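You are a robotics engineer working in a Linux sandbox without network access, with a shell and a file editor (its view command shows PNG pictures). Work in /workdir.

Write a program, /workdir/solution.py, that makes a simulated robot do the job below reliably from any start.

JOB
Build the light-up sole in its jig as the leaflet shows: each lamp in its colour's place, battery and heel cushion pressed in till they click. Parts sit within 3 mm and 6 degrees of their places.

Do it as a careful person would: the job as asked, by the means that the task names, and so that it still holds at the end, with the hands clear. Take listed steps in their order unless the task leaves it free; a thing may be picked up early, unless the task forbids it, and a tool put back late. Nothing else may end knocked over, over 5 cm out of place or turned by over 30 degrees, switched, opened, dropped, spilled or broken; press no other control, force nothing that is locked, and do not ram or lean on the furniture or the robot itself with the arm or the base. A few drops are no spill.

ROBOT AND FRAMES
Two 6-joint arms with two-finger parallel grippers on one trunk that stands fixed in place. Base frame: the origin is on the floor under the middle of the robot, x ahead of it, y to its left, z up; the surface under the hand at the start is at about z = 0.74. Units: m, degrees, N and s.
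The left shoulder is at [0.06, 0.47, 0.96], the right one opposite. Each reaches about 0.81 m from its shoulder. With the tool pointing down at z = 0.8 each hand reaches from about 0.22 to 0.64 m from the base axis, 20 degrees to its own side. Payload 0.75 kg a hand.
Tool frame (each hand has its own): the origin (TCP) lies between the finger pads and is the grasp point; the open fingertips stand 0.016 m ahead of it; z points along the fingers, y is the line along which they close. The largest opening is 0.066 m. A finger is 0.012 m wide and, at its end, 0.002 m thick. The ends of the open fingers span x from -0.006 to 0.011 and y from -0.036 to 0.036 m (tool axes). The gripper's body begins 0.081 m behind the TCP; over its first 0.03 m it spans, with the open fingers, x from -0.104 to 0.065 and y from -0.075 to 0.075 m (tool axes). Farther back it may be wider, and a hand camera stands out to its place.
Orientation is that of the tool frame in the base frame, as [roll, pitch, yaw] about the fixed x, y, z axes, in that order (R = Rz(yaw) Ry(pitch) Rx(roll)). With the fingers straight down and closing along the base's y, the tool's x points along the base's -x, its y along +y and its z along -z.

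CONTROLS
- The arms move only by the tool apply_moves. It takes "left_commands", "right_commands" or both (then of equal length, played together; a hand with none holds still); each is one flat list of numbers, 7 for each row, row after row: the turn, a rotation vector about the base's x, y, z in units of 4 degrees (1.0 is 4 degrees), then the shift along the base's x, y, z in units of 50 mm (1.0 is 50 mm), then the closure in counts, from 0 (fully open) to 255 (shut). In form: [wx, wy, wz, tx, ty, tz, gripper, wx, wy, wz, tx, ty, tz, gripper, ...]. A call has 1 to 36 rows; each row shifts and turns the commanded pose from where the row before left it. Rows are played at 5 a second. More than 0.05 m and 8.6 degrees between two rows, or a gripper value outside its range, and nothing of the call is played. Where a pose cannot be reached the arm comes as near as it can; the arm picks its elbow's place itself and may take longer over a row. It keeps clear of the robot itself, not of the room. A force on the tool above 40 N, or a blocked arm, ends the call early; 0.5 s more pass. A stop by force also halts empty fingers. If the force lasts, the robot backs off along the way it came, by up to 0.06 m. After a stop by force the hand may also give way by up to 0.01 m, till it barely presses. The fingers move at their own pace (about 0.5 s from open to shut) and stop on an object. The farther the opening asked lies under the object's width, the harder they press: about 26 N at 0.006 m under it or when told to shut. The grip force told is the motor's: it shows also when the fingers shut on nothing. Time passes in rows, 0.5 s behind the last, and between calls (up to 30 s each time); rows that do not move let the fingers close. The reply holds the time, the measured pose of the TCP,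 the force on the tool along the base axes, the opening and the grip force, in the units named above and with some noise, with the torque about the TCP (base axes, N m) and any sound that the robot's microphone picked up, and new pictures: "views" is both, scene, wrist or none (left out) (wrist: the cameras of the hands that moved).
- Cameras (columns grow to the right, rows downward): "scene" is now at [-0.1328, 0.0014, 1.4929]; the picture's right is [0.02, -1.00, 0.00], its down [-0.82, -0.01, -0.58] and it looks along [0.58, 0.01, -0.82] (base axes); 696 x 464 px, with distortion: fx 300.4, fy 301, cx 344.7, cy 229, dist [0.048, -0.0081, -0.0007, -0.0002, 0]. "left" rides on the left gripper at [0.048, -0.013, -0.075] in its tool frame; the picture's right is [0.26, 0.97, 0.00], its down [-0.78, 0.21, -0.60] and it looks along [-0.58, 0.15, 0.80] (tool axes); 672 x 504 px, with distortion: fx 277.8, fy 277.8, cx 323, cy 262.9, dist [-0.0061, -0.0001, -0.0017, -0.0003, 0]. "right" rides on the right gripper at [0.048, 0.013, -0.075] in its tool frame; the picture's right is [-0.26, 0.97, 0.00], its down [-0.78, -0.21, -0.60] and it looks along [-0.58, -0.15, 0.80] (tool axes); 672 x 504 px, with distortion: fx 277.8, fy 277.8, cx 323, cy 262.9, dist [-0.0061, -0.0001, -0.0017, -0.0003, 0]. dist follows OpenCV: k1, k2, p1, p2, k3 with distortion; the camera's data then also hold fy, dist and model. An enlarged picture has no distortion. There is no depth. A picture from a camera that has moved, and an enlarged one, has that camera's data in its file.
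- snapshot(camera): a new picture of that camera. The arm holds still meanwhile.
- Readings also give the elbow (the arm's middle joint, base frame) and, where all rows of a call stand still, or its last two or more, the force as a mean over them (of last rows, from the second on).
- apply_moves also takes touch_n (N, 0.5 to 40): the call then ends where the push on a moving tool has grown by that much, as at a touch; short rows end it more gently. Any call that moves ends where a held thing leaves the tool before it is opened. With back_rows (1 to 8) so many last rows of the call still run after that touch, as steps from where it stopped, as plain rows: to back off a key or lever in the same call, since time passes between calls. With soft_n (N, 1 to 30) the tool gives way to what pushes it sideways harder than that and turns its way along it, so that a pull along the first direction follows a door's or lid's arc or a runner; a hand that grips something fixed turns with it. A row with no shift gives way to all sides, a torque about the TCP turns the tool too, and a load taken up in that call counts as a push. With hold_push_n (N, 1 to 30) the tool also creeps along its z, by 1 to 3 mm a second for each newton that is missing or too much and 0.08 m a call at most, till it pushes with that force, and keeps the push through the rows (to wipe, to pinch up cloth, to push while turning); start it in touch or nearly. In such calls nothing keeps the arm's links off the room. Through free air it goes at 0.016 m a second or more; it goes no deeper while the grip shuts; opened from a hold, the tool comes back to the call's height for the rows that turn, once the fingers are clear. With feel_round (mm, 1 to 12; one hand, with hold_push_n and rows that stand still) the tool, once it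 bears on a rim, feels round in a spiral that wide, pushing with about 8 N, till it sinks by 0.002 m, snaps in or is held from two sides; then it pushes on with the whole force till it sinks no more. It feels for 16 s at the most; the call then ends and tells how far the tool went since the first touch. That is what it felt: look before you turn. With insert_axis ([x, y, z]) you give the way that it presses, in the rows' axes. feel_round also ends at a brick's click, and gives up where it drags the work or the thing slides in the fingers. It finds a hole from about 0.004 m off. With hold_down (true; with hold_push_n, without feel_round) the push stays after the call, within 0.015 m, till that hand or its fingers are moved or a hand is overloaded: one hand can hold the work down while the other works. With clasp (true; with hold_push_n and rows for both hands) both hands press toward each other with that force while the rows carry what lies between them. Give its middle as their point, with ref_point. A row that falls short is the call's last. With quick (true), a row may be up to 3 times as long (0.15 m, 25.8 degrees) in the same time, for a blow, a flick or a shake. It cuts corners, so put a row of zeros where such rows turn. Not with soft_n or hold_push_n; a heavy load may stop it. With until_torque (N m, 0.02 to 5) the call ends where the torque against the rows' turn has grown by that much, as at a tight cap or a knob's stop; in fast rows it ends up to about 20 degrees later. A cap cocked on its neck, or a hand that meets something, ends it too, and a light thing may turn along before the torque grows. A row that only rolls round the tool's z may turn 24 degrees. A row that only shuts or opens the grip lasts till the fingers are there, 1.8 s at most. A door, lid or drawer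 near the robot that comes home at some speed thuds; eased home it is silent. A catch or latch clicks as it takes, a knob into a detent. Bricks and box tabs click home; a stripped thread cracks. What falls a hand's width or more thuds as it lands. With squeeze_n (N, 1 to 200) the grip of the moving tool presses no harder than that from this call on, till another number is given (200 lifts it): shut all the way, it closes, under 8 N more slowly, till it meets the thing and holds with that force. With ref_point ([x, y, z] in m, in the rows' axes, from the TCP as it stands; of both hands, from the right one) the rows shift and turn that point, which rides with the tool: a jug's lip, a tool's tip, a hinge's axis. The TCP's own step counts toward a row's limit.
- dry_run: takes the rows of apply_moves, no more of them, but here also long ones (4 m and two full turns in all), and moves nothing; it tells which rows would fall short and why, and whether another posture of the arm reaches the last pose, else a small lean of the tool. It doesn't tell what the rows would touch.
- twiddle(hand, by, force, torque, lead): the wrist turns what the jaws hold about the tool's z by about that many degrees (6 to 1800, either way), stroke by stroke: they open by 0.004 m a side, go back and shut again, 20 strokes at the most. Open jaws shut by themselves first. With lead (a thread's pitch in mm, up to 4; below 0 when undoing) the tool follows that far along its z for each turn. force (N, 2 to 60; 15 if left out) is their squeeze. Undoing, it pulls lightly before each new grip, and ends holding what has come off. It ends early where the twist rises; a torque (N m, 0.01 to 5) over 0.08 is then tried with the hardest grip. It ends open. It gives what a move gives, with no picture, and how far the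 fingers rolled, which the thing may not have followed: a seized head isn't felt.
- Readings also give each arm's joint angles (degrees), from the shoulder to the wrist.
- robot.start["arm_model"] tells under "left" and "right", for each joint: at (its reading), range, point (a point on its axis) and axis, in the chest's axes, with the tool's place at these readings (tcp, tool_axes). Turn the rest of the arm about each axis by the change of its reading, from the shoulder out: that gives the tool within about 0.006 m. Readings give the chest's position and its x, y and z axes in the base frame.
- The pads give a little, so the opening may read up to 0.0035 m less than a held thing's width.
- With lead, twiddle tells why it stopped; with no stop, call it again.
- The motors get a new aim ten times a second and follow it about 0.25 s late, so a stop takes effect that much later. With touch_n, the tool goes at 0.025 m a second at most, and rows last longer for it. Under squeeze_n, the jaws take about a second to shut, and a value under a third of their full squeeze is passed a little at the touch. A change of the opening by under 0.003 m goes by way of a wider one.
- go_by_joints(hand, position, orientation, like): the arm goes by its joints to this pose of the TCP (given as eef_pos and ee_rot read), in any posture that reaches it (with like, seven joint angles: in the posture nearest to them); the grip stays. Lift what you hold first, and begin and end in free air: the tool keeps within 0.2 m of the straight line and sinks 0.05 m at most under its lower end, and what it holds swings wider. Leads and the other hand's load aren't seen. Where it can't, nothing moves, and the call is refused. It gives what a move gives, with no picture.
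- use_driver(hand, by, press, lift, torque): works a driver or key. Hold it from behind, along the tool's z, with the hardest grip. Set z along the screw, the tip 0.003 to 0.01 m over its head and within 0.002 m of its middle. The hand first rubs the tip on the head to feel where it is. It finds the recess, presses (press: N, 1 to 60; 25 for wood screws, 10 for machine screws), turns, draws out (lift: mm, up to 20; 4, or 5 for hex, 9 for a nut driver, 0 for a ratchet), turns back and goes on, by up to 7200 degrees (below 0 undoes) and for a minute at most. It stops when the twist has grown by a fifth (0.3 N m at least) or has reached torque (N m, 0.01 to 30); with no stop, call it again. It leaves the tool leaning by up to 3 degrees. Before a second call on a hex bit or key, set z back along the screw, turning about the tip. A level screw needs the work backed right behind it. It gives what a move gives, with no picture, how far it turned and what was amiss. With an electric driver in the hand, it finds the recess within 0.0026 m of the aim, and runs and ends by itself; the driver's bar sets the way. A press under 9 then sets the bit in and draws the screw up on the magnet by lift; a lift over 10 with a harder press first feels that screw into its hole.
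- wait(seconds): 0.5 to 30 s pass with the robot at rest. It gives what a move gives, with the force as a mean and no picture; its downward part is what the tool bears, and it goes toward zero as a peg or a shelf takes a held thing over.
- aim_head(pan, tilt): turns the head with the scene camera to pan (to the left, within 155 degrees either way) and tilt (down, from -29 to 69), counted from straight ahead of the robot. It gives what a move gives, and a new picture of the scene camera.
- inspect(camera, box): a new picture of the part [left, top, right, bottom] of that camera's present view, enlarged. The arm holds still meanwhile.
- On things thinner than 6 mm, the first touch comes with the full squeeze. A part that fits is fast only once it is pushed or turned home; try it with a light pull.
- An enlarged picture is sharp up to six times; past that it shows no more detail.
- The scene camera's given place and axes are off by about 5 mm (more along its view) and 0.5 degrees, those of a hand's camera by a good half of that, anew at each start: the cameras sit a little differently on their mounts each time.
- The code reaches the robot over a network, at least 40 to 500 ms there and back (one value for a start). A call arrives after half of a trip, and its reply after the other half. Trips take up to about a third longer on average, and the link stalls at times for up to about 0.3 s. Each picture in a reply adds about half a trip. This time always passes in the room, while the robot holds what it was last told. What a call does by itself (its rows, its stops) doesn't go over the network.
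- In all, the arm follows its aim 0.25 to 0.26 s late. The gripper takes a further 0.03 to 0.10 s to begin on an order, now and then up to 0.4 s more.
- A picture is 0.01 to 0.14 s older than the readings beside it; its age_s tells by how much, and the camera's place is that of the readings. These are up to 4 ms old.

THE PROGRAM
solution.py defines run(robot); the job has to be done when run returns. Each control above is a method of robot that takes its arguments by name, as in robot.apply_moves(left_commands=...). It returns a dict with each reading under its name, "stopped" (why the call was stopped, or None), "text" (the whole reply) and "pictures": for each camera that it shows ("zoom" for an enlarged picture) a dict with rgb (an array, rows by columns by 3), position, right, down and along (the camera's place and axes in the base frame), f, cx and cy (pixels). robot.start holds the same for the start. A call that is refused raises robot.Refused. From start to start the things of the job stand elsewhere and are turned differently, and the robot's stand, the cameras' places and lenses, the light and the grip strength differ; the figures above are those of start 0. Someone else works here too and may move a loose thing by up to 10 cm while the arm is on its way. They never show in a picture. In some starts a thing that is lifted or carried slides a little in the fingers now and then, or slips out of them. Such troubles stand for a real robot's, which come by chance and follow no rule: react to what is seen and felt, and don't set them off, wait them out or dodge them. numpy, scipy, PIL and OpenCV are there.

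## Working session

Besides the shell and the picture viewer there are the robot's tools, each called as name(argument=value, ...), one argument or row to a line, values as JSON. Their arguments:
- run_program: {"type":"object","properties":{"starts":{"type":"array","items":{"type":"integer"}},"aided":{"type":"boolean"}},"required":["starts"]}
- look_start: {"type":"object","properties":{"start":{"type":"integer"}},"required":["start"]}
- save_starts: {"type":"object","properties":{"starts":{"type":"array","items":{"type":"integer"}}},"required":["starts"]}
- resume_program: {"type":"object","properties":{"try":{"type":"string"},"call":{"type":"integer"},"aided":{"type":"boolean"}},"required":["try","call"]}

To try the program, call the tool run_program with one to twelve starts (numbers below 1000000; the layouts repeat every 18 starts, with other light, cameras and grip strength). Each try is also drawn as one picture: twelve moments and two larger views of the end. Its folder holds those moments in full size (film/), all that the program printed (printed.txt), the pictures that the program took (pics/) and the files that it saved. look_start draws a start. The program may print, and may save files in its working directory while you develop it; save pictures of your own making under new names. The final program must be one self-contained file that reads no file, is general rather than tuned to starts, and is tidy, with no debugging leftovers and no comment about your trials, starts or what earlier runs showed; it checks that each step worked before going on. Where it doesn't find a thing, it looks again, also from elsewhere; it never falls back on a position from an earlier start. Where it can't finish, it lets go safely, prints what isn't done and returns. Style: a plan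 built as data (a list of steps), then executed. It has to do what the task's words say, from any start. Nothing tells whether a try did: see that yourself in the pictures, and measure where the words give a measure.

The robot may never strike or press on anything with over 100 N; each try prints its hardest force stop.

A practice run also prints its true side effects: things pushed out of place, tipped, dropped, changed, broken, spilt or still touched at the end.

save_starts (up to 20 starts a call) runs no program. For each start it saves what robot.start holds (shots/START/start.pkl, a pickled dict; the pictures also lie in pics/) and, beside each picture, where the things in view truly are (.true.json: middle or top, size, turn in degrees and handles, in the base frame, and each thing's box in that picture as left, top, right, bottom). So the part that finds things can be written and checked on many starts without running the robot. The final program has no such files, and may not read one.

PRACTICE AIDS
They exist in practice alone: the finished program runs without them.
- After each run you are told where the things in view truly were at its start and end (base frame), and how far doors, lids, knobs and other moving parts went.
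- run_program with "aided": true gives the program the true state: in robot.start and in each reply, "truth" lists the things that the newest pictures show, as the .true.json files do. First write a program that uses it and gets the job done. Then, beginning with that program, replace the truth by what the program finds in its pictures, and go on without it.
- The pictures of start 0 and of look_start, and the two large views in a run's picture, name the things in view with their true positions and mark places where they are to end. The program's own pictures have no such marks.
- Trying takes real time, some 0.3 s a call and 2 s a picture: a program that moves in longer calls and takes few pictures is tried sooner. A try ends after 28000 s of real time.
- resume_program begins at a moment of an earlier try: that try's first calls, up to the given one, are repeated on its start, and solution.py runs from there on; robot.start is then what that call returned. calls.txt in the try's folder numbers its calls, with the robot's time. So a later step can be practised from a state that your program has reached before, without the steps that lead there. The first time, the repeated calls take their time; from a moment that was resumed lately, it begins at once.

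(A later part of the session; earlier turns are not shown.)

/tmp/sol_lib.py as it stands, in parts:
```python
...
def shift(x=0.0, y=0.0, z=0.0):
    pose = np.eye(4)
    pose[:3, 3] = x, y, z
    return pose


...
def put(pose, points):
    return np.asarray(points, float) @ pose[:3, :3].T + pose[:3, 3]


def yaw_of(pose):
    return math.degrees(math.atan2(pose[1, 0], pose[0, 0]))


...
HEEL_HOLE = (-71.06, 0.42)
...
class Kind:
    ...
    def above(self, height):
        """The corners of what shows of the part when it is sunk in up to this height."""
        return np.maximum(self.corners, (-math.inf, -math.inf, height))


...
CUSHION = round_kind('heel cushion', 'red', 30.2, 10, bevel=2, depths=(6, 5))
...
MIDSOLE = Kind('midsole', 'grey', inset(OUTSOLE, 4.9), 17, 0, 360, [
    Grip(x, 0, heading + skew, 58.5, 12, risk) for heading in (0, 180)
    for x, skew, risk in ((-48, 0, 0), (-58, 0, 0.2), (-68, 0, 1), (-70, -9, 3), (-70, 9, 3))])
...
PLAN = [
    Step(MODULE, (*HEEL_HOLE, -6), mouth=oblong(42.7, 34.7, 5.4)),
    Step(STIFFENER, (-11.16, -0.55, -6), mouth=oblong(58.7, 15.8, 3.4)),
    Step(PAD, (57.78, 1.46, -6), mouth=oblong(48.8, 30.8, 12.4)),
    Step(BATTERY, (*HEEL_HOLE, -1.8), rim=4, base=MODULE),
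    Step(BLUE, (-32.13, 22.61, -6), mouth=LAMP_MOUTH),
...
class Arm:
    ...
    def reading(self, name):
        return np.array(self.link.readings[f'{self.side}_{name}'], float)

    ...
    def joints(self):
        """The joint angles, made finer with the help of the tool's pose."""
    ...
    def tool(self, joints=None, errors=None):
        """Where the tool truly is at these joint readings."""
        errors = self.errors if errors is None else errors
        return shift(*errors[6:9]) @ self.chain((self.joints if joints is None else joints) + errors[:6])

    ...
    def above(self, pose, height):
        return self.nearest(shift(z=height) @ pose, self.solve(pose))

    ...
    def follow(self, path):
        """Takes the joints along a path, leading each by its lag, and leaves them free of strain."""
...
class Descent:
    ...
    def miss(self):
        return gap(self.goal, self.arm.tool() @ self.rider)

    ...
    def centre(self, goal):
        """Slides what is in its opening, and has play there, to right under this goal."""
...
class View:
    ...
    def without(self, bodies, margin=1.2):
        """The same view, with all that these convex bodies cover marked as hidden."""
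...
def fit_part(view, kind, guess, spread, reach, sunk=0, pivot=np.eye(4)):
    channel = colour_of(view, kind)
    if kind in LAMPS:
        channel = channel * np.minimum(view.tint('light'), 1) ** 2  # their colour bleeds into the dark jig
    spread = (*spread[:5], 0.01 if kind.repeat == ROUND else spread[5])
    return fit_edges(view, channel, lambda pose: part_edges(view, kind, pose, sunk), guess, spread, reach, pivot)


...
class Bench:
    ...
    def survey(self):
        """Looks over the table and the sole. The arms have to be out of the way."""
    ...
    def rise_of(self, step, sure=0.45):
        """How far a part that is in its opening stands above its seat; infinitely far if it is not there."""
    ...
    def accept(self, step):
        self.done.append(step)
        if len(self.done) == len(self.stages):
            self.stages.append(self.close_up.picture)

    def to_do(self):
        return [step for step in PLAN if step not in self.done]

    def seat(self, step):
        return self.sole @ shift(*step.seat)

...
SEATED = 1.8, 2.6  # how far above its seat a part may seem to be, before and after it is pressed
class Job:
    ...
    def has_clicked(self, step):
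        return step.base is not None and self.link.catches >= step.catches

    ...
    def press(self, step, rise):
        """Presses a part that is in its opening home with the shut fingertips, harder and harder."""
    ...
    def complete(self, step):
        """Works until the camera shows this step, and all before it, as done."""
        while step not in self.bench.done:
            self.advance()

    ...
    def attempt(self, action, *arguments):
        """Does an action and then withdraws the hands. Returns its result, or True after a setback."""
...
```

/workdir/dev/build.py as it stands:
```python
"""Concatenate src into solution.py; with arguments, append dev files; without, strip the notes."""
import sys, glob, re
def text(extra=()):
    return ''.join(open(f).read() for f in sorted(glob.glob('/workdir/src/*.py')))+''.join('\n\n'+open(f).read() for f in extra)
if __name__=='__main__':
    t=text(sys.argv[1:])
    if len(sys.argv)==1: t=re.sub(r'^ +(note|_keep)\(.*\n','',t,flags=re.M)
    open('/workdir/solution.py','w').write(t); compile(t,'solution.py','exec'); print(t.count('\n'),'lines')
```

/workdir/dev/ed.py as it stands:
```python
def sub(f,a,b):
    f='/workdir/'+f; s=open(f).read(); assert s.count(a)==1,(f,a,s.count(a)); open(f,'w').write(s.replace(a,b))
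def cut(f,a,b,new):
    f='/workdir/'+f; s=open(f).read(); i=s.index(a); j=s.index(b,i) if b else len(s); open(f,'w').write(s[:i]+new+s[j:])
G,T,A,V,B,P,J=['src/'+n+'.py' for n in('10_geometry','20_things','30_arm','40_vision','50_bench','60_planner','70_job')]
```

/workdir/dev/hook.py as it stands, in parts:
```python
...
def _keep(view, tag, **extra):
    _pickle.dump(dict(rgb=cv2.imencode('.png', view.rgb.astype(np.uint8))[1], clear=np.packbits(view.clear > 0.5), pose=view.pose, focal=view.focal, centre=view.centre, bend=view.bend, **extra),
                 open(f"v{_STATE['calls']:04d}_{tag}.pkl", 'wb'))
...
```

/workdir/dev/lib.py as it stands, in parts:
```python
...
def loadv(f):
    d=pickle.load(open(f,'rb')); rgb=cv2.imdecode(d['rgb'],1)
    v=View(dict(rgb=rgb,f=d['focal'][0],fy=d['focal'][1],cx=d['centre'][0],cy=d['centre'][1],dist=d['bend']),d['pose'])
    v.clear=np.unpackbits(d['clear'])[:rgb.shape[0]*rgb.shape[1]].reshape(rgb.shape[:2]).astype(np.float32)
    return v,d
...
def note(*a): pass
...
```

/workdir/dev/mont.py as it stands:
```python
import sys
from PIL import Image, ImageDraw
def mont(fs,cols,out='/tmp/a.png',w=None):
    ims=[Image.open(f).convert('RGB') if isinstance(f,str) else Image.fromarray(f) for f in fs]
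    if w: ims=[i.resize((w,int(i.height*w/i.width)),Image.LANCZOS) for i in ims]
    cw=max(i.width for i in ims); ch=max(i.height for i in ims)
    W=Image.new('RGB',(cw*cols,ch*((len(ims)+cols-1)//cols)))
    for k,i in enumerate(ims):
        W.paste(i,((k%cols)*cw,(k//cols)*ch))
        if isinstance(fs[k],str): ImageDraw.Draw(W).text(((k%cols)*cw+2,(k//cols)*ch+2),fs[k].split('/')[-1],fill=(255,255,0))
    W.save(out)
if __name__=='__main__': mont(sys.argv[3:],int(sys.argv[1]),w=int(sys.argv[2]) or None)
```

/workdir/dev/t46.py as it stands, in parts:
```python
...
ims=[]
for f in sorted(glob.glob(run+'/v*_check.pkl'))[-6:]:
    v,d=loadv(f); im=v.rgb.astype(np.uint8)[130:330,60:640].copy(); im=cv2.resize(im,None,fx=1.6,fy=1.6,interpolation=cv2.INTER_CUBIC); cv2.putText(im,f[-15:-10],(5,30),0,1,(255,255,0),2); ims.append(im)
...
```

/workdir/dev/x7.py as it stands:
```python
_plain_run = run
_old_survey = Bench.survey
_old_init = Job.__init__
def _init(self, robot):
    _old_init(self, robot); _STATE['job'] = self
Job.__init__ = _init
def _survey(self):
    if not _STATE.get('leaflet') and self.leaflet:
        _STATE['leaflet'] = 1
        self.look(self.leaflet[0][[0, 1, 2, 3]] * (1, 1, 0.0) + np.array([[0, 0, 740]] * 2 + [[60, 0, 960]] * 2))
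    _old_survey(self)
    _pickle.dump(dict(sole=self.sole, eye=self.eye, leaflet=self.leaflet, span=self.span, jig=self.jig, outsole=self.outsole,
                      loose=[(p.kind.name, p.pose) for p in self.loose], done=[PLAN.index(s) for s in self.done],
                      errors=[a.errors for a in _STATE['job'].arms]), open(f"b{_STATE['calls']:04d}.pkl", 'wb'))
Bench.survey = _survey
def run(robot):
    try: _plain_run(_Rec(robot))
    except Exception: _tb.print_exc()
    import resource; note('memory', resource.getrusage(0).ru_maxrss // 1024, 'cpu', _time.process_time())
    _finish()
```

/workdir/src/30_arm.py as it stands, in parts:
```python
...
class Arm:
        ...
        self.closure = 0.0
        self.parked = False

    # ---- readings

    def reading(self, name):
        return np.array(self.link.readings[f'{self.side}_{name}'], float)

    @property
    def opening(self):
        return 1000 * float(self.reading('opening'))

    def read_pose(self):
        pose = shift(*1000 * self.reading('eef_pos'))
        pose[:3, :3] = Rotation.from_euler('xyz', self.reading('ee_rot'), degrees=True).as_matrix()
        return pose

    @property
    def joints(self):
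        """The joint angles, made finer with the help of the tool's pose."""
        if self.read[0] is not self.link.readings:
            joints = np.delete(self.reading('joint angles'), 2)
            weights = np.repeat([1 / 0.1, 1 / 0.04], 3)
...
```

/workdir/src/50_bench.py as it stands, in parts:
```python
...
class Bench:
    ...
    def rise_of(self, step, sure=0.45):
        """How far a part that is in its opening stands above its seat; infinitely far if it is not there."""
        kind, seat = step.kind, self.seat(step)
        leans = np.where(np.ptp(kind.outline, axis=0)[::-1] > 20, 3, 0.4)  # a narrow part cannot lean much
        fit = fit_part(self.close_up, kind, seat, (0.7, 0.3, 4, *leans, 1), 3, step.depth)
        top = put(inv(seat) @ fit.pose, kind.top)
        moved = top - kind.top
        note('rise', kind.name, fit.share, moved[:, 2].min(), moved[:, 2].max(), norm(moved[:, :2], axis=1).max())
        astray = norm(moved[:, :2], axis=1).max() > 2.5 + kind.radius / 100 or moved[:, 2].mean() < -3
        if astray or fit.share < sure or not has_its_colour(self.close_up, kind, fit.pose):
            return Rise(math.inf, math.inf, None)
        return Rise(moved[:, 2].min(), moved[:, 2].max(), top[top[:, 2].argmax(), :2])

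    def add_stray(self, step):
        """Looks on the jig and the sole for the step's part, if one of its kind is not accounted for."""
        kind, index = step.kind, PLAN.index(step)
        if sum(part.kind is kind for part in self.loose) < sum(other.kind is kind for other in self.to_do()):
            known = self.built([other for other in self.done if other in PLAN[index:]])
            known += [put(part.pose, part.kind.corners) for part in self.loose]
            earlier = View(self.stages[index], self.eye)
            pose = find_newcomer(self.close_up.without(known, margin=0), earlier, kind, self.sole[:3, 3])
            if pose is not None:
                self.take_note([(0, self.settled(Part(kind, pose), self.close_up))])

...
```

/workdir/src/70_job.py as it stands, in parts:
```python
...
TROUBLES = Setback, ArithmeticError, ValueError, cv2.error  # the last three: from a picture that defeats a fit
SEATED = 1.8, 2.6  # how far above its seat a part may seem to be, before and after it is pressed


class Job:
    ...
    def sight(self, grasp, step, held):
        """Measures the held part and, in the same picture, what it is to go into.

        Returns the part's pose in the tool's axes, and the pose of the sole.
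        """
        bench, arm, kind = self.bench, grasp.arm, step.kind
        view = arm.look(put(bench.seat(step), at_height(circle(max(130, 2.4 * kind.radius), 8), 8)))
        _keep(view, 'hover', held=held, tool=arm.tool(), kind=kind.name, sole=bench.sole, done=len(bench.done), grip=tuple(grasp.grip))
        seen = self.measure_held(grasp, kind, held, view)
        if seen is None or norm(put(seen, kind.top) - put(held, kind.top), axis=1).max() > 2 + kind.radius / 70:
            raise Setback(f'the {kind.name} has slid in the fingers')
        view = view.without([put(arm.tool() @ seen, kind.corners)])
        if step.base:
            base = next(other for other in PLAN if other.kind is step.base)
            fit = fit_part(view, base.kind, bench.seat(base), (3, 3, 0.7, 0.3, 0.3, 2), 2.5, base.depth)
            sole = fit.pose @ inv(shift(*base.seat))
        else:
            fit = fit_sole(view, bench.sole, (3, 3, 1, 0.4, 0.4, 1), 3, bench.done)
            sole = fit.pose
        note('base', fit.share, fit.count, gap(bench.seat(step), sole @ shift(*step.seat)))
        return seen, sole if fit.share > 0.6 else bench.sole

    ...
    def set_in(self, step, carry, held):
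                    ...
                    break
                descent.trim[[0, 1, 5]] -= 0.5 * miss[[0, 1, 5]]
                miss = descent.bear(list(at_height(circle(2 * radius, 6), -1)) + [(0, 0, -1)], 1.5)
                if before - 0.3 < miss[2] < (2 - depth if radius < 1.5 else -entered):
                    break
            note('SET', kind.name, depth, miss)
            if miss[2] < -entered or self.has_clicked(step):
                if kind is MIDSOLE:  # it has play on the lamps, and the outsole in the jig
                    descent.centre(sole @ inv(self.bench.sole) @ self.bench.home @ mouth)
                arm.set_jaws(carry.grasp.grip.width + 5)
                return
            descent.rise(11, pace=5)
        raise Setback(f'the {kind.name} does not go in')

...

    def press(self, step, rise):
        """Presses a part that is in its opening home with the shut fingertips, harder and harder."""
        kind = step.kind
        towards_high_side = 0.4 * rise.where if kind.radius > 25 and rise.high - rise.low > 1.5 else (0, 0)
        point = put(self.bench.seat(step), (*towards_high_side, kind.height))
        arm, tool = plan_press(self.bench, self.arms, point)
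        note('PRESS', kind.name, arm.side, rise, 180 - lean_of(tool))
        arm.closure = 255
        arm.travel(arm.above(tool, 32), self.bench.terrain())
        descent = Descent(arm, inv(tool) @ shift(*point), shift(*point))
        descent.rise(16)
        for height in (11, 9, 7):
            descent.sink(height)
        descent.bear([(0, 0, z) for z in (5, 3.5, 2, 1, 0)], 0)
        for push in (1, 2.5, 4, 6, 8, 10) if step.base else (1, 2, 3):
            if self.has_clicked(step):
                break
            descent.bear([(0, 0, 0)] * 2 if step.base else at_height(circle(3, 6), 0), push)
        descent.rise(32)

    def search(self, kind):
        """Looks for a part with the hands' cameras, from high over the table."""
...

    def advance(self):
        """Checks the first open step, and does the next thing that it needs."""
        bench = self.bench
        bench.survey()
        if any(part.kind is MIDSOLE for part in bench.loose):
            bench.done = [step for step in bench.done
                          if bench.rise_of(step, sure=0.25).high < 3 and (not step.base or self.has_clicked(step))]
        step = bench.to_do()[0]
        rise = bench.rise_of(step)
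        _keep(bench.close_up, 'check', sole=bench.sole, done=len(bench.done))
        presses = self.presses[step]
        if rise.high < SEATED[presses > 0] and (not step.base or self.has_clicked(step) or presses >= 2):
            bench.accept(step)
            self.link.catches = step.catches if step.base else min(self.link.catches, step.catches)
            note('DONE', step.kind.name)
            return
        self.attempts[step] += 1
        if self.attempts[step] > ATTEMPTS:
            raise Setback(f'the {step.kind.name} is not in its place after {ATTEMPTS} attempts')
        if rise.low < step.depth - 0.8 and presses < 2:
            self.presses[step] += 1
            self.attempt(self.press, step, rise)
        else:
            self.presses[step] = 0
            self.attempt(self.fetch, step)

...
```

View /tmp/a.png

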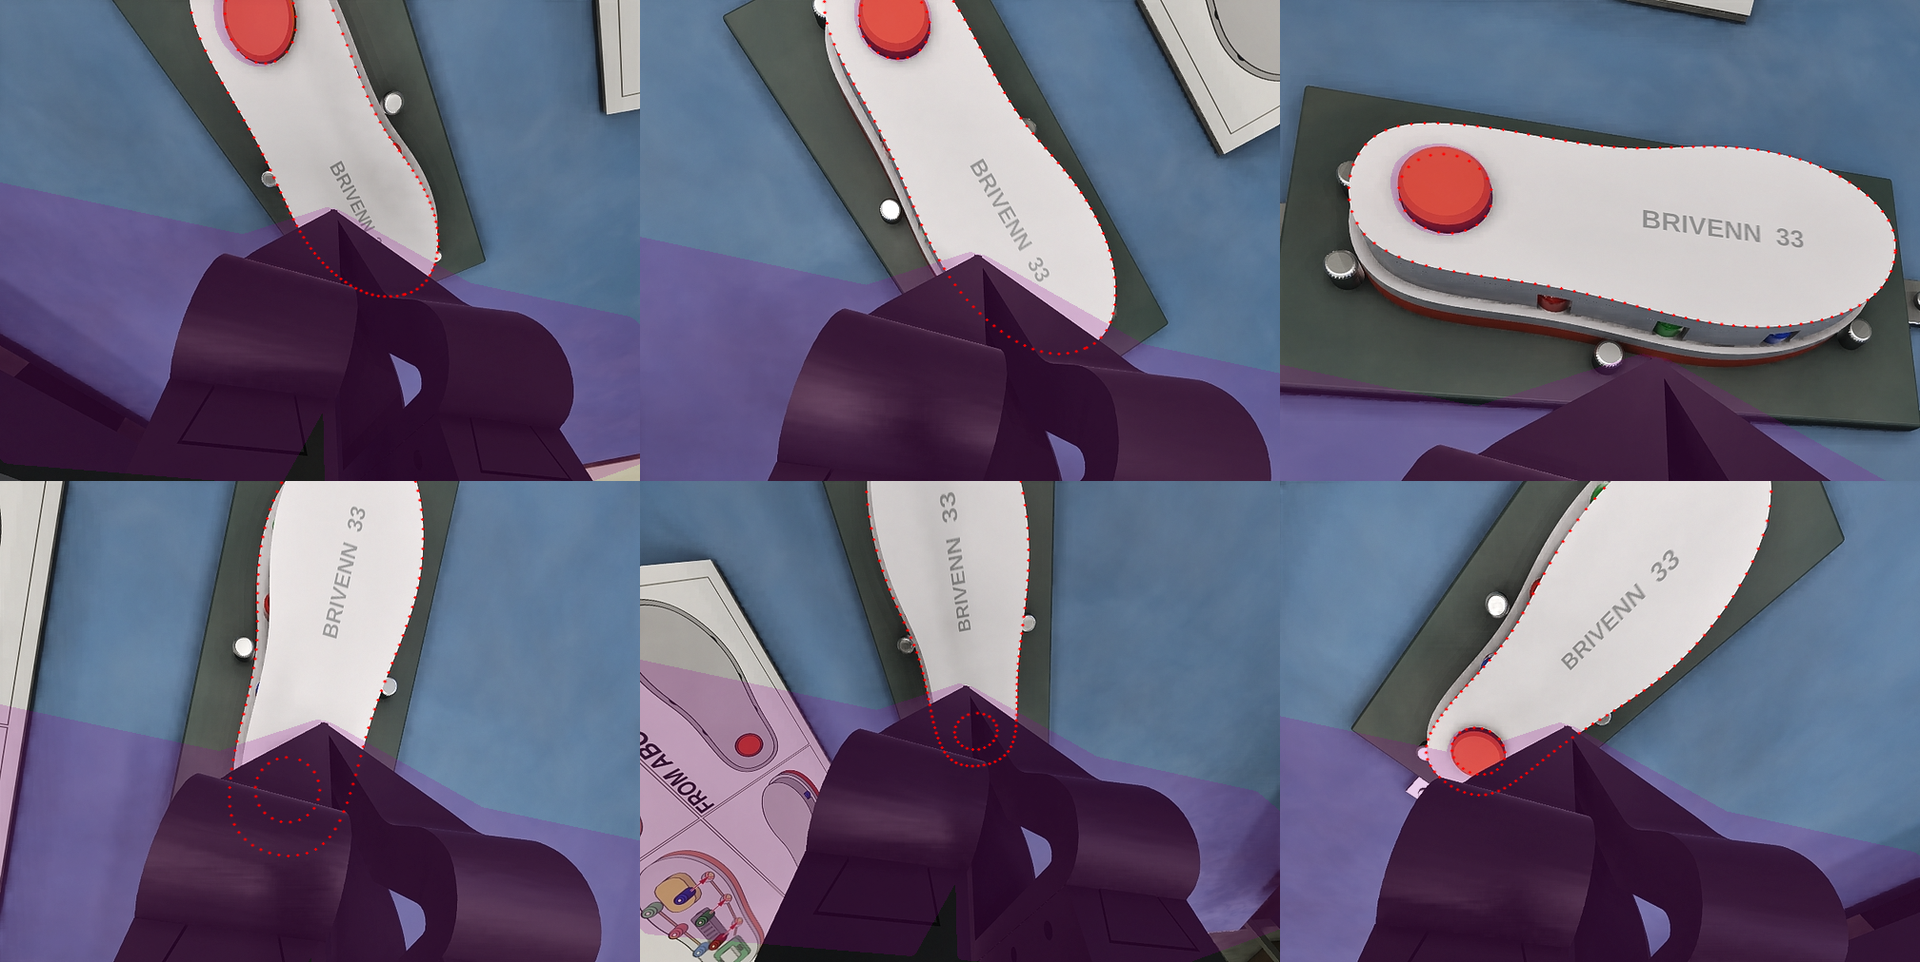

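```bash
cd /workdir/dev; cat > t51.py <<'EOF'
from lib import *
step=PLAN[-2]; rows=[]
def meas(f,mask,spread):
    v,d=loadv(f); sole=d['sole']; seat=sole@shift(*step.seat)
    if mask: v=v.without([put(sole@shift(*PLAN[-1].seat),CUSHION.above(PLAN[-1].depth))])
    out=[]
    for sp in spread:
        fit=fit_part(v,MIDSOLE,seat,sp,3,step.depth)
        mv=put(inv(seat)@fit.pose,MIDSOLE.top)-MIDSOLE.top
        out+=[fit.share,mv[:,2].min(),mv[:,2].max(),norm(mv[:,:2],axis=1).max()]
    return out
SP=[(0.7,0.3,4,3,3,1),(3,3,3,2,2,2)]
for run in sorted(glob.glob('/workdir/runs/03[012]_start*')+glob.glob('/workdir/runs/029_start*')):
    fs=sorted(glob.glob(run+'/v*_check.pkl'))
    first=[f for f in fs if pickle.load(open(f,'rb'))['done']==11]
    if not first: continue
    a,b=meas(first[0],False,SP),meas(fs[-1],True,SP)
    print(run[-12:],np.array(a),np.array(b))
EOF
python3 t51.py
```

```text
/029_start79 [ 0.96  0.01  0.58  0.96  0.96 -0.02  0.51  0.99] [0.99 0.09 0.54 1.04 0.99 0.13 0.53 1.08]
/029_start80 [ 0.96 -0.19  0.13  1.11  0.96  0.13  0.44  1.28] [ 0.98 -0.91 -0.32  0.91  0.98 -0.6  -0.03  0.98]
/029_start81 [ 0.97 -0.78 -0.03  1.59  0.97  0.08  0.37  1.78] [ 0.99 -1.08 -0.95  1.17  0.99 -0.34 -0.14  1.73]
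/029_start82 [ 0.96  0.24  0.64  1.33  0.96 -0.51  0.35  1.52] [ 1.   -0.26  0.41  1.23  1.   -0.87 -0.1   1.67]
/029_start83 [ 0.96 -0.6   0.09  1.05  0.96 -0.02  0.33  1.1 ] [ 0.99 -0.91 -0.35  0.91  0.99 -0.46  0.03  1.06]
/029_start84 [ 0.97 -0.09  0.3   0.96  0.97  0.25  0.49  1.32] [ 0.99 -0.48 -0.03  0.72  0.99 -0.58 -0.15  0.8 ]
/029_start85 [ 0.97 -0.05  0.21  0.4   0.97  0.2   0.86  0.93] [ 0.99 -0.59 -0.27  0.84  0.99 -0.07  0.41  1.13]
/029_start86 [ 0.95 -0.14  0.31  1.11  0.95 -0.    0.44  1.15] [ 0.99 -0.12  0.24  1.04  0.99  0.05  0.48  1.13]
/029_start87 [ 0.97 -0.93 -0.16  0.99  0.97  0.61  0.92  1.68] [ 1.   -1.02 -0.64  0.56  1.    0.42  0.71  1.52]
/029_start88 [ 0.97 -0.1   0.18  0.84  0.97  0.24  0.69  1.  ] [ 0.99 -0.7  -0.31  1.87  0.99  0.02  0.14  2.15]
/029_start89 [0.97 0.14 0.85 1.41 0.97 0.19 0.99 1.4 ] [ 0.99 -0.05  0.17  1.87  0.99  0.2   0.46  2.1 ]
/029_start90 [ 0.96 -0.28  0.07  1.79  0.96  0.27  0.63  2.32] [ 0.99 -0.77 -0.3   1.32  0.99 -0.07  0.42  1.97]
030_start100 [ 0.95 -0.04  0.47  1.87  0.96  0.17  0.55  2.01] [ 0.99 -0.13  0.13  2.21  0.99  0.26  0.57  2.49]
030_start101 [ 0.96 -0.87 -0.    1.01  0.96 -0.14  0.46  1.28] [ 0.99 -1.08 -0.42  0.89  0.99 -0.03  0.45  1.46]
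030_start102 [ 0.97 -0.57  0.07  1.34  0.97  0.1   0.42  1.98] [ 0.99 -0.97 -0.27  0.83  0.99 -0.52  0.05  1.2 ]
/030_start91 [ 0.97 -0.34 -0.06  0.89  0.97  0.15  0.54  1.3 ] [ 0.99 -0.33 -0.06  0.75  0.99 -0.02  0.29  0.89]
/030_start92 [ 0.97 -0.1   0.2   0.21  0.97  0.04  0.54  0.46] [ 0.99 -0.66 -0.35  1.64  0.99  0.04  0.33  1.95]
/030_start93 [ 0.96 -0.69 -0.42  1.28  0.96  0.23  0.56  2.05] [ 0.99 -1.4  -0.87  0.44  0.99 -0.43  0.14  1.13]
/030_start94 [ 0.97 -0.63 -0.08  1.06  0.97  0.15  0.42  1.86] [ 0.99 -0.75 -0.23  1.1   0.99 -0.16  0.23  1.47]
/030_start95 [ 0.96 -0.72  0.04  1.14  0.97  0.12  0.41  1.93] [ 0.99 -0.49 -0.18  1.99  0.99 -0.02  0.21  2.35]
/030_start96 [0.98 0.03 0.42 0.6  0.98 0.11 0.59 0.62] [ 0.99  0.07  0.34  0.83  0.99 -0.11  0.03  1.07]
/030_start97 [ 0.96 -0.41 -0.15  0.66  0.96  0.09  0.37  1.12] [ 0.99 -0.78 -0.39  0.66  0.98 -0.36  0.04  0.8 ]
/030_start98 [ 0.96 -0.65 -0.29  1.47  0.96  0.18  0.55  2.23] [ 0.98 -0.94 -0.62  0.65  0.98  0.3   0.6   1.75]
/030_start99 [ 0.97 -0.92  0.01  1.8   0.98  0.27  0.55  2.12] [ 0.99 -1.16 -0.38  1.74  0.99  0.09  0.41  2.37]
031_start103 [0.96 0.46 1.19 0.77 0.96 0.22 0.63 0.93] [0.99 0.5  0.95 0.23 0.99 0.18 0.47 0.55]
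031_start104 [ 0.96  0.46  1.33  0.82  0.97 -0.12  0.47  1.33] [ 0.99  0.86  1.43  0.22  0.99 -0.05  0.31  1.17]
031_start105 [0.98 0.37 0.6  0.57 0.98 0.61 1.05 0.8 ] [1.   0.13 0.27 0.9  1.   0.44 0.8  1.25]
031_start106 [ 0.97  0.1   0.66  1.81  0.97 -0.01  0.32  1.99] [ 0.99 -0.23  0.06  1.33  0.99 -0.29 -0.08  1.44]
031_start107 [0.97 0.4  1.31 1.25 0.98 0.11 0.54 1.69] [ 0.99  0.42  0.93  1.21  0.99 -0.01  0.24  1.71]
031_start108 [ 0.97 -0.24  0.43  1.83  0.97 -0.11  0.42  1.97] [ 0.98 -0.27  0.11  1.74  0.98 -0.14  0.15  1.88]
031_start109 [0.97 0.09 0.51 1.97 0.97 0.25 0.65 2.06] [ 0.99 -0.3  -0.02  2.09  0.99  0.33  0.62  2.4 ]
031_start110 [0.97 0.5  1.49 0.68 0.97 0.25 0.77 0.83] [0.99 0.78 1.38 0.4  0.99 0.09 0.29 1.12]
031_start111 [ 0.97 -0.11  0.43  0.85  0.98 -0.22  0.24  0.99] [ 0.99 -0.04  0.28  0.93  0.99 -0.13  0.15  1.  ]
031_start112 [ 0.96  0.28  0.57  1.59  0.96 -0.02  0.39  1.66] [0.99 0.13 0.6  1.61 0.99 0.09 0.47 1.63]
031_start113 [ 0.98 -0.09  0.24  0.9   0.98 -0.18  0.2   0.92] [ 0.99 -0.32  0.17  0.63  0.99 -0.67 -0.11  0.78]
031_start114 [0.98 0.24 0.91 0.79 0.98 0.07 0.44 1.19] [ 0.99  0.    0.53  1.35  1.   -0.11  0.32  1.55]
032_start115 [0.96 0.19 0.54 0.95 0.96 0.31 0.67 1.04] [ 0.99 -0.24  0.15  0.89  0.99 -0.16  0.19  0.96]
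032_start116 [ 0.97  0.1   0.88  1.22  0.97 -0.15  0.54  1.38] [ 0.99  0.51  1.15  0.43  0.99 -0.24  0.3   0.99]
032_start117 [0.97 0.33 0.83 1.34 0.97 0.18 0.52 1.46] [1.   0.32 0.66 1.54 1.   0.24 0.61 1.59]
032_start118 [ 0.97  0.02  0.43  0.48  0.97 -0.43  0.27  0.59] [ 1.   -0.39  0.16  0.96  1.   -0.54  0.02  1.05]
032_start119 [ 0.98  0.9   1.13  0.56  0.98 -0.25  0.6   1.68] [ 1.    0.73  1.45  0.59  1.   -0.03  0.71  1.17]
032_start120 [ 0.98  0.25  0.63  0.51  0.98 -0.03  0.51  0.79] [ 1.    0.24  0.54  0.13  0.99 -0.21  0.11  0.55]
032_start121 [0.98 0.11 0.45 0.73 0.98 0.28 0.86 1.11] [ 0.99 -0.19 -0.07  0.5   0.99  0.34  0.58  0.93]
032_start122 [ 0.97 -0.34 -0.07  1.7   0.98  0.11  0.38  2.12] [ 0.99 -1.12 -0.82  0.99  0.98  0.11  0.46  2.05]
032_start123 [0.97 0.17 0.43 2.14 0.97 0.33 0.69 2.28] [ 1.   -0.07  0.25  2.    1.    0.11  0.44  2.17]
032_start124 [ 0.97 -0.11  0.3   1.29  0.96  0.12  0.84  1.41] [ 0.99 -0.17  0.18  1.46  0.99  0.02  0.42  1.6 ]
032_start125 [0.98 0.2  0.82 0.4  0.98 0.18 0.74 0.43] [ 0.99 -0.85  1.8   1.21  0.99 -0.01  3.2   2.52]
032_start126 [0.97 0.26 0.5  1.54 0.97 0.15 0.34 1.72] [ 0.99 -0.38  0.23  1.62  0.99 -0.47  0.05  1.81]
```

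```bash
cd /workdir/dev; cat > t52.py <<'EOF'
from lib import *
step=PLAN[-2]; rows=[]
def meas(f,mask,home):
    v,d=loadv(f); sole=d['sole']; seat=sole@shift(*step.seat)
    if mask: v=v.without([put(sole@shift(*PLAN[-1].seat),CUSHION.above(PLAN[-1].depth))])
    fit=fit_part(v,MIDSOLE,seat,(3,3,0.3,0.3,0.1,2),3,step.depth)
    out=[]
    for ref in (home,sole):
        rel=inv(ref@shift(*step.seat))@fit.pose
        p=np.array([*HEEL_HOLE,17]); out+=[*(put(rel,p)-p)[:2],yaw_of(rel)]
    return out
for pat in sys.argv[1:]:
  for run in sorted(glob.glob('/workdir/runs/'+pat)):
    fs=sorted(glob.glob(run+'/v*_check.pkl'))
    home=pickle.load(open(sorted(glob.glob(run+'/b*.pkl'))[0],'rb'))['sole']
    first=[f for f in fs if pickle.load(open(f,'rb'))['done']==11]
    if not first: continue
    a,b=meas(first[0],False,home),meas(fs[-1],True,home); rows.append(a+b)
    print(run[-12:],np.array(a),np.array(b))
r=np.array(rows); print(r.mean(0)); print(r.std(0))
EOF
python3 t52.py '031*' '032*'; grep -h "CENTRED" ../runs/03[12]*/notes.txt | cut -c1-70
```

```text
031_start103 [ 0.54  0.29  0.16  0.17  0.97 -0.12] [0.52 0.02 0.37 0.12 0.52 0.13]
031_start104 [ 0.05  0.55  0.3  -0.17  1.22  0.06] [ 0.39  0.15  0.48 -0.04  0.92  0.16]
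031_start105 [-0.02 -0.48  0.07 -0.62  0.17  0.02] [-0.88 -0.89  0.44 -0.62  0.42 -0.29]
031_start106 [ 0.58 -0.18  0.13  1.35 -0.31  0.63] [-0.   -0.74  0.17  0.72 -0.81  0.66]
031_start107 [0.14 0.41 0.29 0.97 0.4  0.44] [-0.08  0.19  0.29  0.61 -0.07  0.62]
031_start108 [ 1.05 -1.6   1.17  0.15 -1.47  1.15] [ 0.28 -1.46  1.05 -0.23 -1.38  1.04]
031_start109 [ 1.36 -0.79  0.1   1.56 -0.74  0.56] [ 1.53 -0.58 -0.15  1.6  -0.98  0.49]
031_start110 [0.99 0.14 0.24 0.21 0.94 0.03] [0.89 0.34 0.32 0.25 0.89 0.14]
031_start111 [ 0.87 -0.9   0.43  0.5  -0.25  0.43] [ 0.76 -1.21  0.55  0.44 -0.51  0.51]
031_start112 [ 0.02 -0.43  0.35  1.09 -0.28  0.55] [-0.43 -0.97  0.69  0.38 -0.9   0.94]
031_start113 [-0.88 -0.08 -0.17 -0.76  0.2  -0.14] [-0.59 -0.84  0.23 -0.55 -0.01  0.  ]
031_start114 [ 0.1   0.06 -0.04  0.38  0.01  0.47] [-0.59 -0.91  0.62 -0.19 -0.8   0.86]
032_start115 [ 0.74 -0.78  0.25  0.5  -0.53  0.43] [ 0.72 -0.93  0.49  0.47 -0.66  0.5 ]
032_start116 [-0.22 -0.26  0.17 -0.78  0.82 -0.17] [ 0.08 -0.36  0.54 -0.38  0.65  0.17]
032_start117 [-0.07 -0.05 -0.02 -0.14  1.25 -0.59] [-0.46  0.   -0.07 -0.38  1.35 -0.76]
032_start118 [ 0.3  -0.64  0.15  0.08 -0.07  0.26] [-0.41 -1.43  0.55 -0.47 -0.76  0.55]
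032_start119 [ 0.96  0.66  0.11  0.26  1.37 -0.03] [ 0.33  0.49  0.04 -0.39  1.03 -0.03]
032_start120 [ 0.4  -0.08  0.14 -0.12  0.61 -0.15] [ 0.33 -0.35  0.31 -0.06  0.38  0.02]
032_start121 [ 0.37 -0.96  0.18 -0.36  0.26 -0.22] [ 0.93 -1.81  0.65  0.25 -0.47  0.16]
032_start122 [-0.13 -1.87  0.86  0.48 -1.59  0.64] [ 0.2  -2.91  0.95  0.51 -1.69  0.39]
032_start123 [ 0.14 -0.93  0.41  0.89 -1.15  1.06] [-0.44 -1.12  0.76  0.47 -1.33  1.15]
032_start124 [ 0.75 -0.44  0.09  1.02 -0.55  0.39] [ 0.79 -0.99  0.42  1.05 -0.71  0.57]
032_start125 [ 0.22 -0.94  0.64  0.04 -0.08  0.36] [ 0.5  -0.64  0.02  0.31  0.1   0.03]
032_start126 [ 0.56 -1.28  1.07  0.16 -0.72  0.86] [ 0.62 -3.04  1.88 -0.03 -1.35  1.06]
[ 0.37 -0.44  0.3   0.29  0.02  0.29  0.21 -0.83  0.48  0.16 -0.26  0.38]
[0.49 0.64 0.33 0.62 0.82 0.42 0.59 0.87 0.41 0.53 0.85 0.45]
[457] CENTRED 5 [ 0.24 -0.17 -7.41  0.56  0.22 -0.04]
[452] CENTRED 5 [ 0.9  -0.14 -9.11  0.48  0.14  0.17]
[447] CENTRED 3 [-0.13 -0.09 -7.09  0.11  1.27 -0.07]
[469] CENTRED 5 [-0.15 -0.18 -8.93  0.61  0.62  0.06]
[464] CENTRED 5 [ 0.09 -0.12 -8.9   0.23  0.34  0.02]
[425] CENTRED 5 [ 1.14  0.11 -9.02  0.88  0.3   0.21]
[493] CENTRED 5 [-0.16 -0.56 -7.92  0.81  0.32  0.09]
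[434] CENTRED 4 [ 0.23  0.01 -6.93  0.29  0.32 -0.09]
[452] CENTRED 5 [-0.54 -0.5  -8.77  0.62  0.43 -0.12]
[426] CENTRED 3 [-0.06 -0.07 -9.47  0.85  0.12 -0.05]
[479] CENTRED 2 [-0.15  0.24 -7.22 -1.01  0.47 -0.18]
[481] CENTRED 1 [ 0.32 -0.01 -7.86  0.62  0.35  0.  ]
[448] CENTRED 2 [-0.08 -0.32 -8.27  0.58  0.27 -0.14]
[458] CENTRED 2 [-0.08  0.1  -7.79  0.7   0.21 -0.23]
[481] CENTRED 4 [-0.36  0.05 -6.62  0.46  0.55 -0.22]
[474] CENTRED 1 [-0.22 -0.2  -6.37 -1.1   0.34 -0.1 ]
[455] CENTRED 5 [ 1.2  -0.23 -8.57  0.94  0.31 -0.01]
[444] CENTRED 2 [-0.18  0.01 -9.52  1.01  0.18 -0.15]
[469] CENTRED 2 [-0.08  0.39 -6.33  0.47  0.53 -0.29]
[458] CENTRED 4 [ 0.07  0.34 -9.01  0.92  0.35  0.03]
[512] CENTRED 2 [-0.05 -0.31 -7.13 -0.21  0.7   0.51]
[487] CENTRED 4 [-0.25  0.15 -7.63  0.66  0.5   0.03]
[451] CENTRED 3 [-0.18  0.08 -7.61  0.32  0.1   0.09]
[427] CENTRED 5 [-0.37 -0.47 -5.72  0.3   0.03 -0.07]
```

```bash
cd /workdir/dev; cat > t53.py <<'EOF'
exec(open('t52.py').read().split('for pat in')[0])
for pat in sys.argv[1:]:
  for run in sorted(glob.glob('/workdir/runs/'+pat)):
    fs=sorted(glob.glob(run+'/v*_check.pkl'))
    home=pickle.load(open(sorted(glob.glob(run+'/b*.pkl'))[0],'rb'))['sole']
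    first=[f for f in fs if pickle.load(open(f,'rb'))['done']==11]
    r=np.array([meas(f,k>0,home)[:3] for k,f in enumerate(first)])
    sets=[l for l in open(run+'/notes.txt') if 'SET heel' in l][-1].split('[')[2][:12]
    print(run[-12:],r[0],*np.diff(r,axis=0),sets)
EOF
python3 t53.py '031*' '032*'; tail -n 36 ../runs/032_start126/notes.txt | cut -c1-130
```

```text
031_start103 [0.54 0.29 0.16] [ 0.03 -0.18  0.17] [-0.05 -0.08  0.04] -0.98  0.07 
031_start104 [0.05 0.55 0.3 ] [ 0.35 -0.39  0.18] [-0.01 -0.01  0.  ]  0.09  0.11 
031_start105 [-0.02 -0.48  0.07] [-0.05  0.11 -0.02] [-0.81 -0.52  0.38] [-0.01 -0.01  0.  ]  0.1   0.14 
031_start106 [ 0.58 -0.18  0.13] [-0.58 -0.55  0.04]  0.19  0.22 
031_start107 [0.14 0.41 0.29] [-0.22 -0.22 -0.01] -0.59  0.29 
031_start108 [ 1.05 -1.6   1.17] [-0.53  0.58 -0.31] [-0.23 -0.44  0.18] -0.22  0.78 
031_start109 [ 1.36 -0.79  0.1 ] [ 0.17  0.2  -0.25]  0.05 -0.25 
031_start110 [0.99 0.14 0.24] [-0.02  0.39 -0.02] [-0.07 -0.19  0.1 ] -0.46 -0.47 
031_start111 [ 0.87 -0.9   0.43] [ 0.   -0.17  0.1 ] [-0.11 -0.14  0.01] -0.25  0.09 
031_start112 [ 0.02 -0.43  0.35] [-0.45 -0.53  0.34] -0.67  0.45 
031_start113 [-0.88 -0.08 -0.17] [ 0.23 -0.72  0.41] [ 0.06 -0.04 -0.01] -0.07  0.09 
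031_start114 [ 0.1   0.06 -0.04] [-0.72 -1.    0.67] [ 0.03  0.04 -0.02] -0.62  1.1  
032_start115 [ 0.74 -0.78  0.25] [-0.03 -0.16  0.25] [ 0.    0.01 -0.01] -0.5  -0.17 
032_start116 [-0.22 -0.26  0.17] [ 0.26 -0.16  0.4 ] [ 0.04  0.07 -0.03] -0.14 -0.33 
032_start117 [-0.07 -0.05 -0.02] [-0.39  0.05 -0.05]  0.15 -0.04 
032_start118 [ 0.3  -0.64  0.15] [-0.71 -0.8   0.41] -0.41  0.33 
032_start119 [0.96 0.66 0.11] [-0.63 -0.17 -0.06] -0.23  0.41 
032_start120 [ 0.4  -0.08  0.14] [-0.07 -0.27  0.18] -0.59 -0.17 
032_start121 [ 0.37 -0.96  0.18] [ 0.64 -0.71  0.36] [-0.08 -0.14  0.11] -1.17 -1.1  
032_start122 [-0.13 -1.87  0.86] [ 0.31 -1.04  0.08] [ 0.02 -0.01  0.  ] -0.59  0.44 
032_start123 [ 0.14 -0.93  0.41] [-0.58 -0.17  0.34] [-0.01 -0.03  0.01] -0.25 -0.85 
032_start124 [ 0.75 -0.44  0.09] [ 0.04 -0.55  0.34]  0.05 -0.1  
032_start125 [ 0.22 -0.94  0.64] [ 0.02  0.7  -0.36] [ 0.26 -0.4  -0.26] -0.53  0.31 
032_start126 [ 0.56 -1.28  1.07] [ 0.4  -1.2   0.52] [-0.34 -0.56  0.29] -0.6   0.07 
[434] rise midsole 0.97 0.24 0.5 1.54
[434] DONE midsole
[437] rise heel cushion 0.0 0.0 0.0 0.0
[437] PLAN heel cushion left True 0.77 30.2 tilt 25.0 6 43.2 [480.36 100.75 740.  ] [ 36.98  43.59  87.11  20.61  28.83 137.47] [ 
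[439] loose heel cushion 1.0 111 [ 0.   -0.    0.09 -0.    0.07 -0.  ] [-0.86 -0.29 -0.  ]
[441]     sink 11 [ 3.32 -1.61 14.71 -0.16 -0.3   0.06] [-0.13  0.47 -0.35 -0.36  0.46  0.36]
[442]     sink 10 [ 3.24 -1.34 13.08 -0.29 -0.4   0.24] [-0.18  0.48 -0.4  -0.33  0.31  0.48]
[443]     sink 9.5 [-0.13 -0.62  9.82 -0.3  -0.33 -0.22] [-0.14  0.47  0.1   0.25 -0.01 -0.36]
[444]     sink 3 [-0.16 -0.67  5.87 -0.4  -0.41 -0.3 ] [-0.14  0.13  0.2   0.38  0.15 -0.61]
[445]     sink 1 [-0.4  -0.37  1.84 -0.32 -0.4  -0.32] [-0.13  0.21  0.35  0.51  0.03 -0.92]
[446]     sink 0 [-0.37 -0.37  0.94 -0.36 -0.38 -0.07] [-0.1   0.13  0.43  0.52 -0.01 -0.81]
[447]     sink -0.5 [-0.77  0.73 -1.84 -0.22 -0.14 -0.02] [-0.07  0.3   0.49  0.58  0.06 -0.89]
[449]     sink 11 [ 0.64  0.9  12.87 -0.13 -0.32  0.53] [-0.11 -0.03  0.46 -0.36  0.11  0.46]
[450]     sink 3 [-0.74  0.43  2.56 -0.14 -0.18  0.02] [-0.12  0.08  0.67  0.12 -0.01 -0.19]
[451]     sink 1 [-1.54  0.96  0.1  -0.01  0.03  0.03] [-0.1   0.04  0.81  0.06  0.13 -0.08]
[452] grip heel cushion 30.2 28.2 33.0
[453] held 1.0 66 [ 0.26 -0.16  0.06  0.01 -0.03  0.  ]
[457] held 1.0 64 [-0.03 -0.05  0.05  0.01 -0.09  0.  ]
[457] base 0.95 166 [-0.32 -0.3   0.56  0.35 -0.08  0.84]
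[459]     sink 6 [-0.17  1.4   5.83  0.2   0.04  0.14] [-0.06  0.34  0.68 -0.22  0.04  0.17]
[460]     sink 4 [ 0.45  1.2   4.77  0.14 -0.1   0.2 ] [-0.15  0.14  0.93 -0.25 -0.19  0.22]
[461]     sink 3 [-0.14  0.28  1.08  0.28  0.06  0.04] [-0.1   0.49  0.66 -0.3  -0.06  0.25]
[462]     sink 2.5 [-0.05  0.15  1.1   0.3   0.01 -0.06] [-0.09  0.56  0.52 -0.33 -0.01  0.19]
[463]     bear 1.5 [-0.6   0.07 -3.68  0.31  0.1  -0.11] [-19.6  12.    4.7]
[463] SET heel cushion 3.49 [-0.6   0.07 -3.68  0.31  0.1  -0.11]
[470] rise heel cushion 1.0 -0.86 0.2 0.46
[470] PRESS heel cushion left Rise(low=np.float64(-0.8560315409943442), high=np.float64(0.20224462799739662), where=array([ 2.74, 
[473]     sink 11 [ 1.72 -0.87 12.05 -0.14 -0.28  0.12] [-0.06  0.71 -0.15 -0.08  0.05  0.16]
[474]     sink 9 [ 0.59 -0.6   9.85 -0.06 -0.18 -0.32] [ 0.08  0.83 -0.46  0.02  0.45 -0.2 ]
[475]     sink 7 [ 0.44 -0.27  7.27 -0.12 -0.21 -0.17] [-0.05  0.8  -0.3   0.11  0.28 -0.31]
[476]     bear 0 [ 0.07  0.09  2.09 -0.22 -0.33 -0.09] [ 5.1 -2.9  4.2]
[477] HEARD snap
[477]     bear 1 [ 0.22  0.16  1.12 -0.24 -0.43 -0.03] [-2.8  1.9  5.7]
[484] rise heel cushion 1.0 -1.47 -1.17 0.19
[484] DONE heel cushion
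[484] memory 202 cpu 38.42
```

```bash
cd /workdir/dev; cat > y1.py <<'EOF'
def body(job):
    arm=job.arms[0]
    print(arm.joints-arm.aim, arm.tool()[:3,3])
    here=arm.joints.copy()
    arm.follow([here])
    print(arm.joints-here, arm.tool()[:3,3], arm.reading('force'))
EOF
python3 mk_mid.py 032_start125 483 y1.py
```

```text
(no output)
```

resume_program(
  try="032_start125",
  call=483,
)

```text
start 125: the program ran to its end; ended at 892 s after 5 calls; force stops 0; side effects: lit heel is still touched; picture: runs/039_start125/film.png
truly, at the start (base frame, m): flasher module middle [0.651, 0.117, 0.745], turned 161.0 degrees; sole stiffener middle [0.333, 0.322, 0.747], turned -59.0 degrees; forefoot pad middle [0.631, 0.549, 0.747], turned 36.0 degrees; lamp capsule middle [0.618, -0.054, 0.747], turned 126.0 degrees; lamp capsule middle [0.442, -0.004, 0.747], turned -82.0 degrees; lamp capsule middle [0.583, -0.08, 0.747], turned -75.0 degrees; lamp capsule middle [0.397, 0.19, 0.747], turned 63.0 degrees; lamp capsule middle [0.435, 0.05, 0.747], turned 124.0 degrees; lamp capsule middle [0.285, -0.041, 0.747], turned -160.0 degrees; midsole middle [0.573, -0.224, 0.748], turned -164.0 degrees; flasher battery middle [0.466, 0.38, 0.745], turned -65.0 degrees; heel cushion middle [0.525, 0.372, 0.745], turned 23.0 degrees; outsole middle [0.555, 0.13, 0.755], turned -90.0 degrees; leaflet middle [0.796, 0.279, 0.873], turned -88.0 degrees
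truly, at the end (base frame, m): lamp capsule middle [0.529, 0.162, 0.763], turned 175.0 degrees; lamp capsule middle [0.525, 0.074, 0.763], turned -44.0 degrees; lamp capsule middle [0.523, 0.118, 0.763], turned -140.0 degrees; midsole middle [0.554, 0.13, 0.77], turned -89.0 degrees; heel cushion middle [0.554, 0.201, 0.783], turned 23.0 degrees; outsole middle [0.554, 0.13, 0.755], turned -90.0 degrees; leaflet middle [0.796, 0.279, 0.873], turned -88.0 degrees
[ 0.06  0.37 -0.01 -0.3   0.17  0.06] [539.63 197.32 794.42]
[-0.01  0.04 -0.41 -0.    0.31 -0.09] [540.29 197.06 796.05] [-12.9  10.6   0.2]
```

```bash
cd /workdir/dev; cp -r ../src /tmp/src_v6; python3 - <<'EOF'
from ed import *
sub(B,"""        fit = fit_part(self.close_up, kind, seat, (0.7, 0.3, 4, *leans, 1), 3, step.depth)
""","""        spread = (3, 3, 3, 2, 2, 2) if kind is MIDSOLE else (0.7, 0.3, 4, *leans, 1)
        fit = fit_part(self.close_up, kind, seat, spread, 3, step.depth)
""")
sub(B,"""    def add_stray(self, step):""","""    def drag_of(self, step):
        \"\"\"How far the work has dragged a seat in the midsole sideways; the other seats stay where they are.\"\"\"
        if step.base is not MIDSOLE:
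            return np.zeros(2)
        fit = fit_part(self.close_up, MIDSOLE, self.seat(step.carrier), (3, 3, 0.3, 0.3, 0.1, 2), 3)
        note('drag', fit.share, (put(fit.pose, np.subtract(step.seat, step.carrier.seat)) - put(self.home, step.seat))[:2])
        return (put(fit.pose, np.subtract(step.seat, step.carrier.seat)) - put(self.home, step.seat))[:2]

    def add_stray(self, step):""")
sub(T,"""    @property
    def catches(self):""","""    @property
    def carrier(self):
        \"\"\"The step that sets in this one's base.\"\"\"
        return next(step for step in PLAN if step.kind is self.base)

    @property
    def catches(self):""")
sub(J,"""            base = next(other for other in PLAN if other.kind is step.base)
""","""            base = step.carrier
""")
sub(J,"""SEATED = 1.8, 2.6  # how far above its seat a part may seem to be, before and after it is pressed
""","""SEATED = 1.8, 2.6, 3  # how far above its seat a part may seem to be: once set in, once pressed, and later on
MOST_DRAG = 1.8  # a seat that has been dragged farther aside is slid back
""")
sub(J,"""                    descent.centre(sole @ inv(self.bench.sole) @ self.bench.home @ mouth)
""","""                    descent.centre(sole @ inv(self.bench.sole) @ self.bench.home @ mouth)
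                elif step.base is MIDSOLE:  # a finger that bore on it would shove it while opening
                    arm.follow([arm.joints])
                    note('EASED', descent.miss())
""")
sub(J,"""    def press(self, step, rise):
        \"\"\"Presses a part that is in its opening home with the shut fingertips, harder and harder.\"\"\"
""","""    def press(self, step, rise, drag):
        \"\"\"Presses a part home with the shut fingertips, harder and harder, and takes back the drag.\"\"\"
""")
sub(J,"""        descent.rise(32)

    def search""","""        if norm(drag) > MOST_DRAG:
            descent.centre(shift(*descent.miss()[:2] - drag) @ descent.goal)
        descent.rise(32)

    def search""")
cut(J,"    def advance(self):","        self.attempts[step] += 1",'''    def sits(self, step, rise, stage):
        return rise.high < SEATED[0 if step.kind is MIDSOLE else stage]  # its size lets it be measured well

    def review(self):
        """Looks anew, and opens again every done step whose part is seen to have come out."""
        bench = self.bench
        bench.survey()
        uncovered = any(part.kind is MIDSOLE for part in bench.loose)
        for step in [step for step in bench.done if uncovered or step.kind is MIDSOLE]:
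            if not self.sits(step, bench.rise_of(step, sure=0.25), 2) or step.base and not self.has_clicked(step):
                bench.done.remove(step)

    def advance(self):
        """Checks the first open step, and does the next thing that it needs."""
        self.review()
        bench = self.bench
        step = bench.to_do()[0]
        rise, drag, presses = bench.rise_of(step), bench.drag_of(step), self.presses[step]
        _keep(bench.close_up, 'check', sole=bench.sole, done=len(bench.done))
        fast = not step.base or self.has_clicked(step) and norm(drag) <= MOST_DRAG
        if self.sits(step, rise, min(presses, 1)) and (fast or presses >= 2):
            bench.accept(step)
            self.link.catches = step.catches if step.base else min(self.link.catches, step.catches)
            note('DONE', step.kind.name)
            return
''')
sub(J,"self.attempt(self.press, step, rise)","self.attempt(self.press, step, rise, drag)")
EOF
cat > y3.py <<'EOF'
def body(job):
    for step in PLAN: job.complete(step)
    print('built')
EOF
python3 mk_mid.py 032_start125 490 y3.py
```

```text
(no output)
```

resume_program(
  try="032_start125",
  call=490,
)

```text
start 125: the program ran to its end; ended at 1008 s after 61 calls; force stops 0; side effects: none; picture: runs/040_start125/film.png
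truly, at the start (base frame, m): flasher module middle [0.651, 0.117, 0.745], turned 161.0 degrees; sole stiffener middle [0.333, 0.322, 0.747], turned -59.0 degrees; forefoot pad middle [0.631, 0.549, 0.747], turned 36.0 degrees; lamp capsule middle [0.618, -0.054, 0.747], turned 126.0 degrees; lamp capsule middle [0.442, -0.004, 0.747], turned -82.0 degrees; lamp capsule middle [0.583, -0.08, 0.747], turned -75.0 degrees; lamp capsule middle [0.397, 0.19, 0.747], turned 63.0 degrees; lamp capsule middle [0.435, 0.05, 0.747], turned 124.0 degrees; lamp capsule middle [0.285, -0.041, 0.747], turned -160.0 degrees; midsole middle [0.573, -0.224, 0.748], turned -164.0 degrees; flasher battery middle [0.466, 0.38, 0.745], turned -65.0 degrees; heel cushion middle [0.525, 0.372, 0.745], turned 23.0 degrees; outsole middle [0.555, 0.13, 0.755], turned -90.0 degrees; leaflet middle [0.796, 0.279, 0.873], turned -88.0 degrees
truly, at the end (base frame, m): lamp capsule middle [0.53, 0.162, 0.763], turned 174.0 degrees; lamp capsule middle [0.524, 0.074, 0.763], turned -48.0 degrees; lamp capsule middle [0.523, 0.118, 0.763], turned -142.0 degrees; midsole middle [0.554, 0.13, 0.77], turned -91.0 degrees; heel cushion middle [0.555, 0.201, 0.78], turned 17.0 degrees
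built
```

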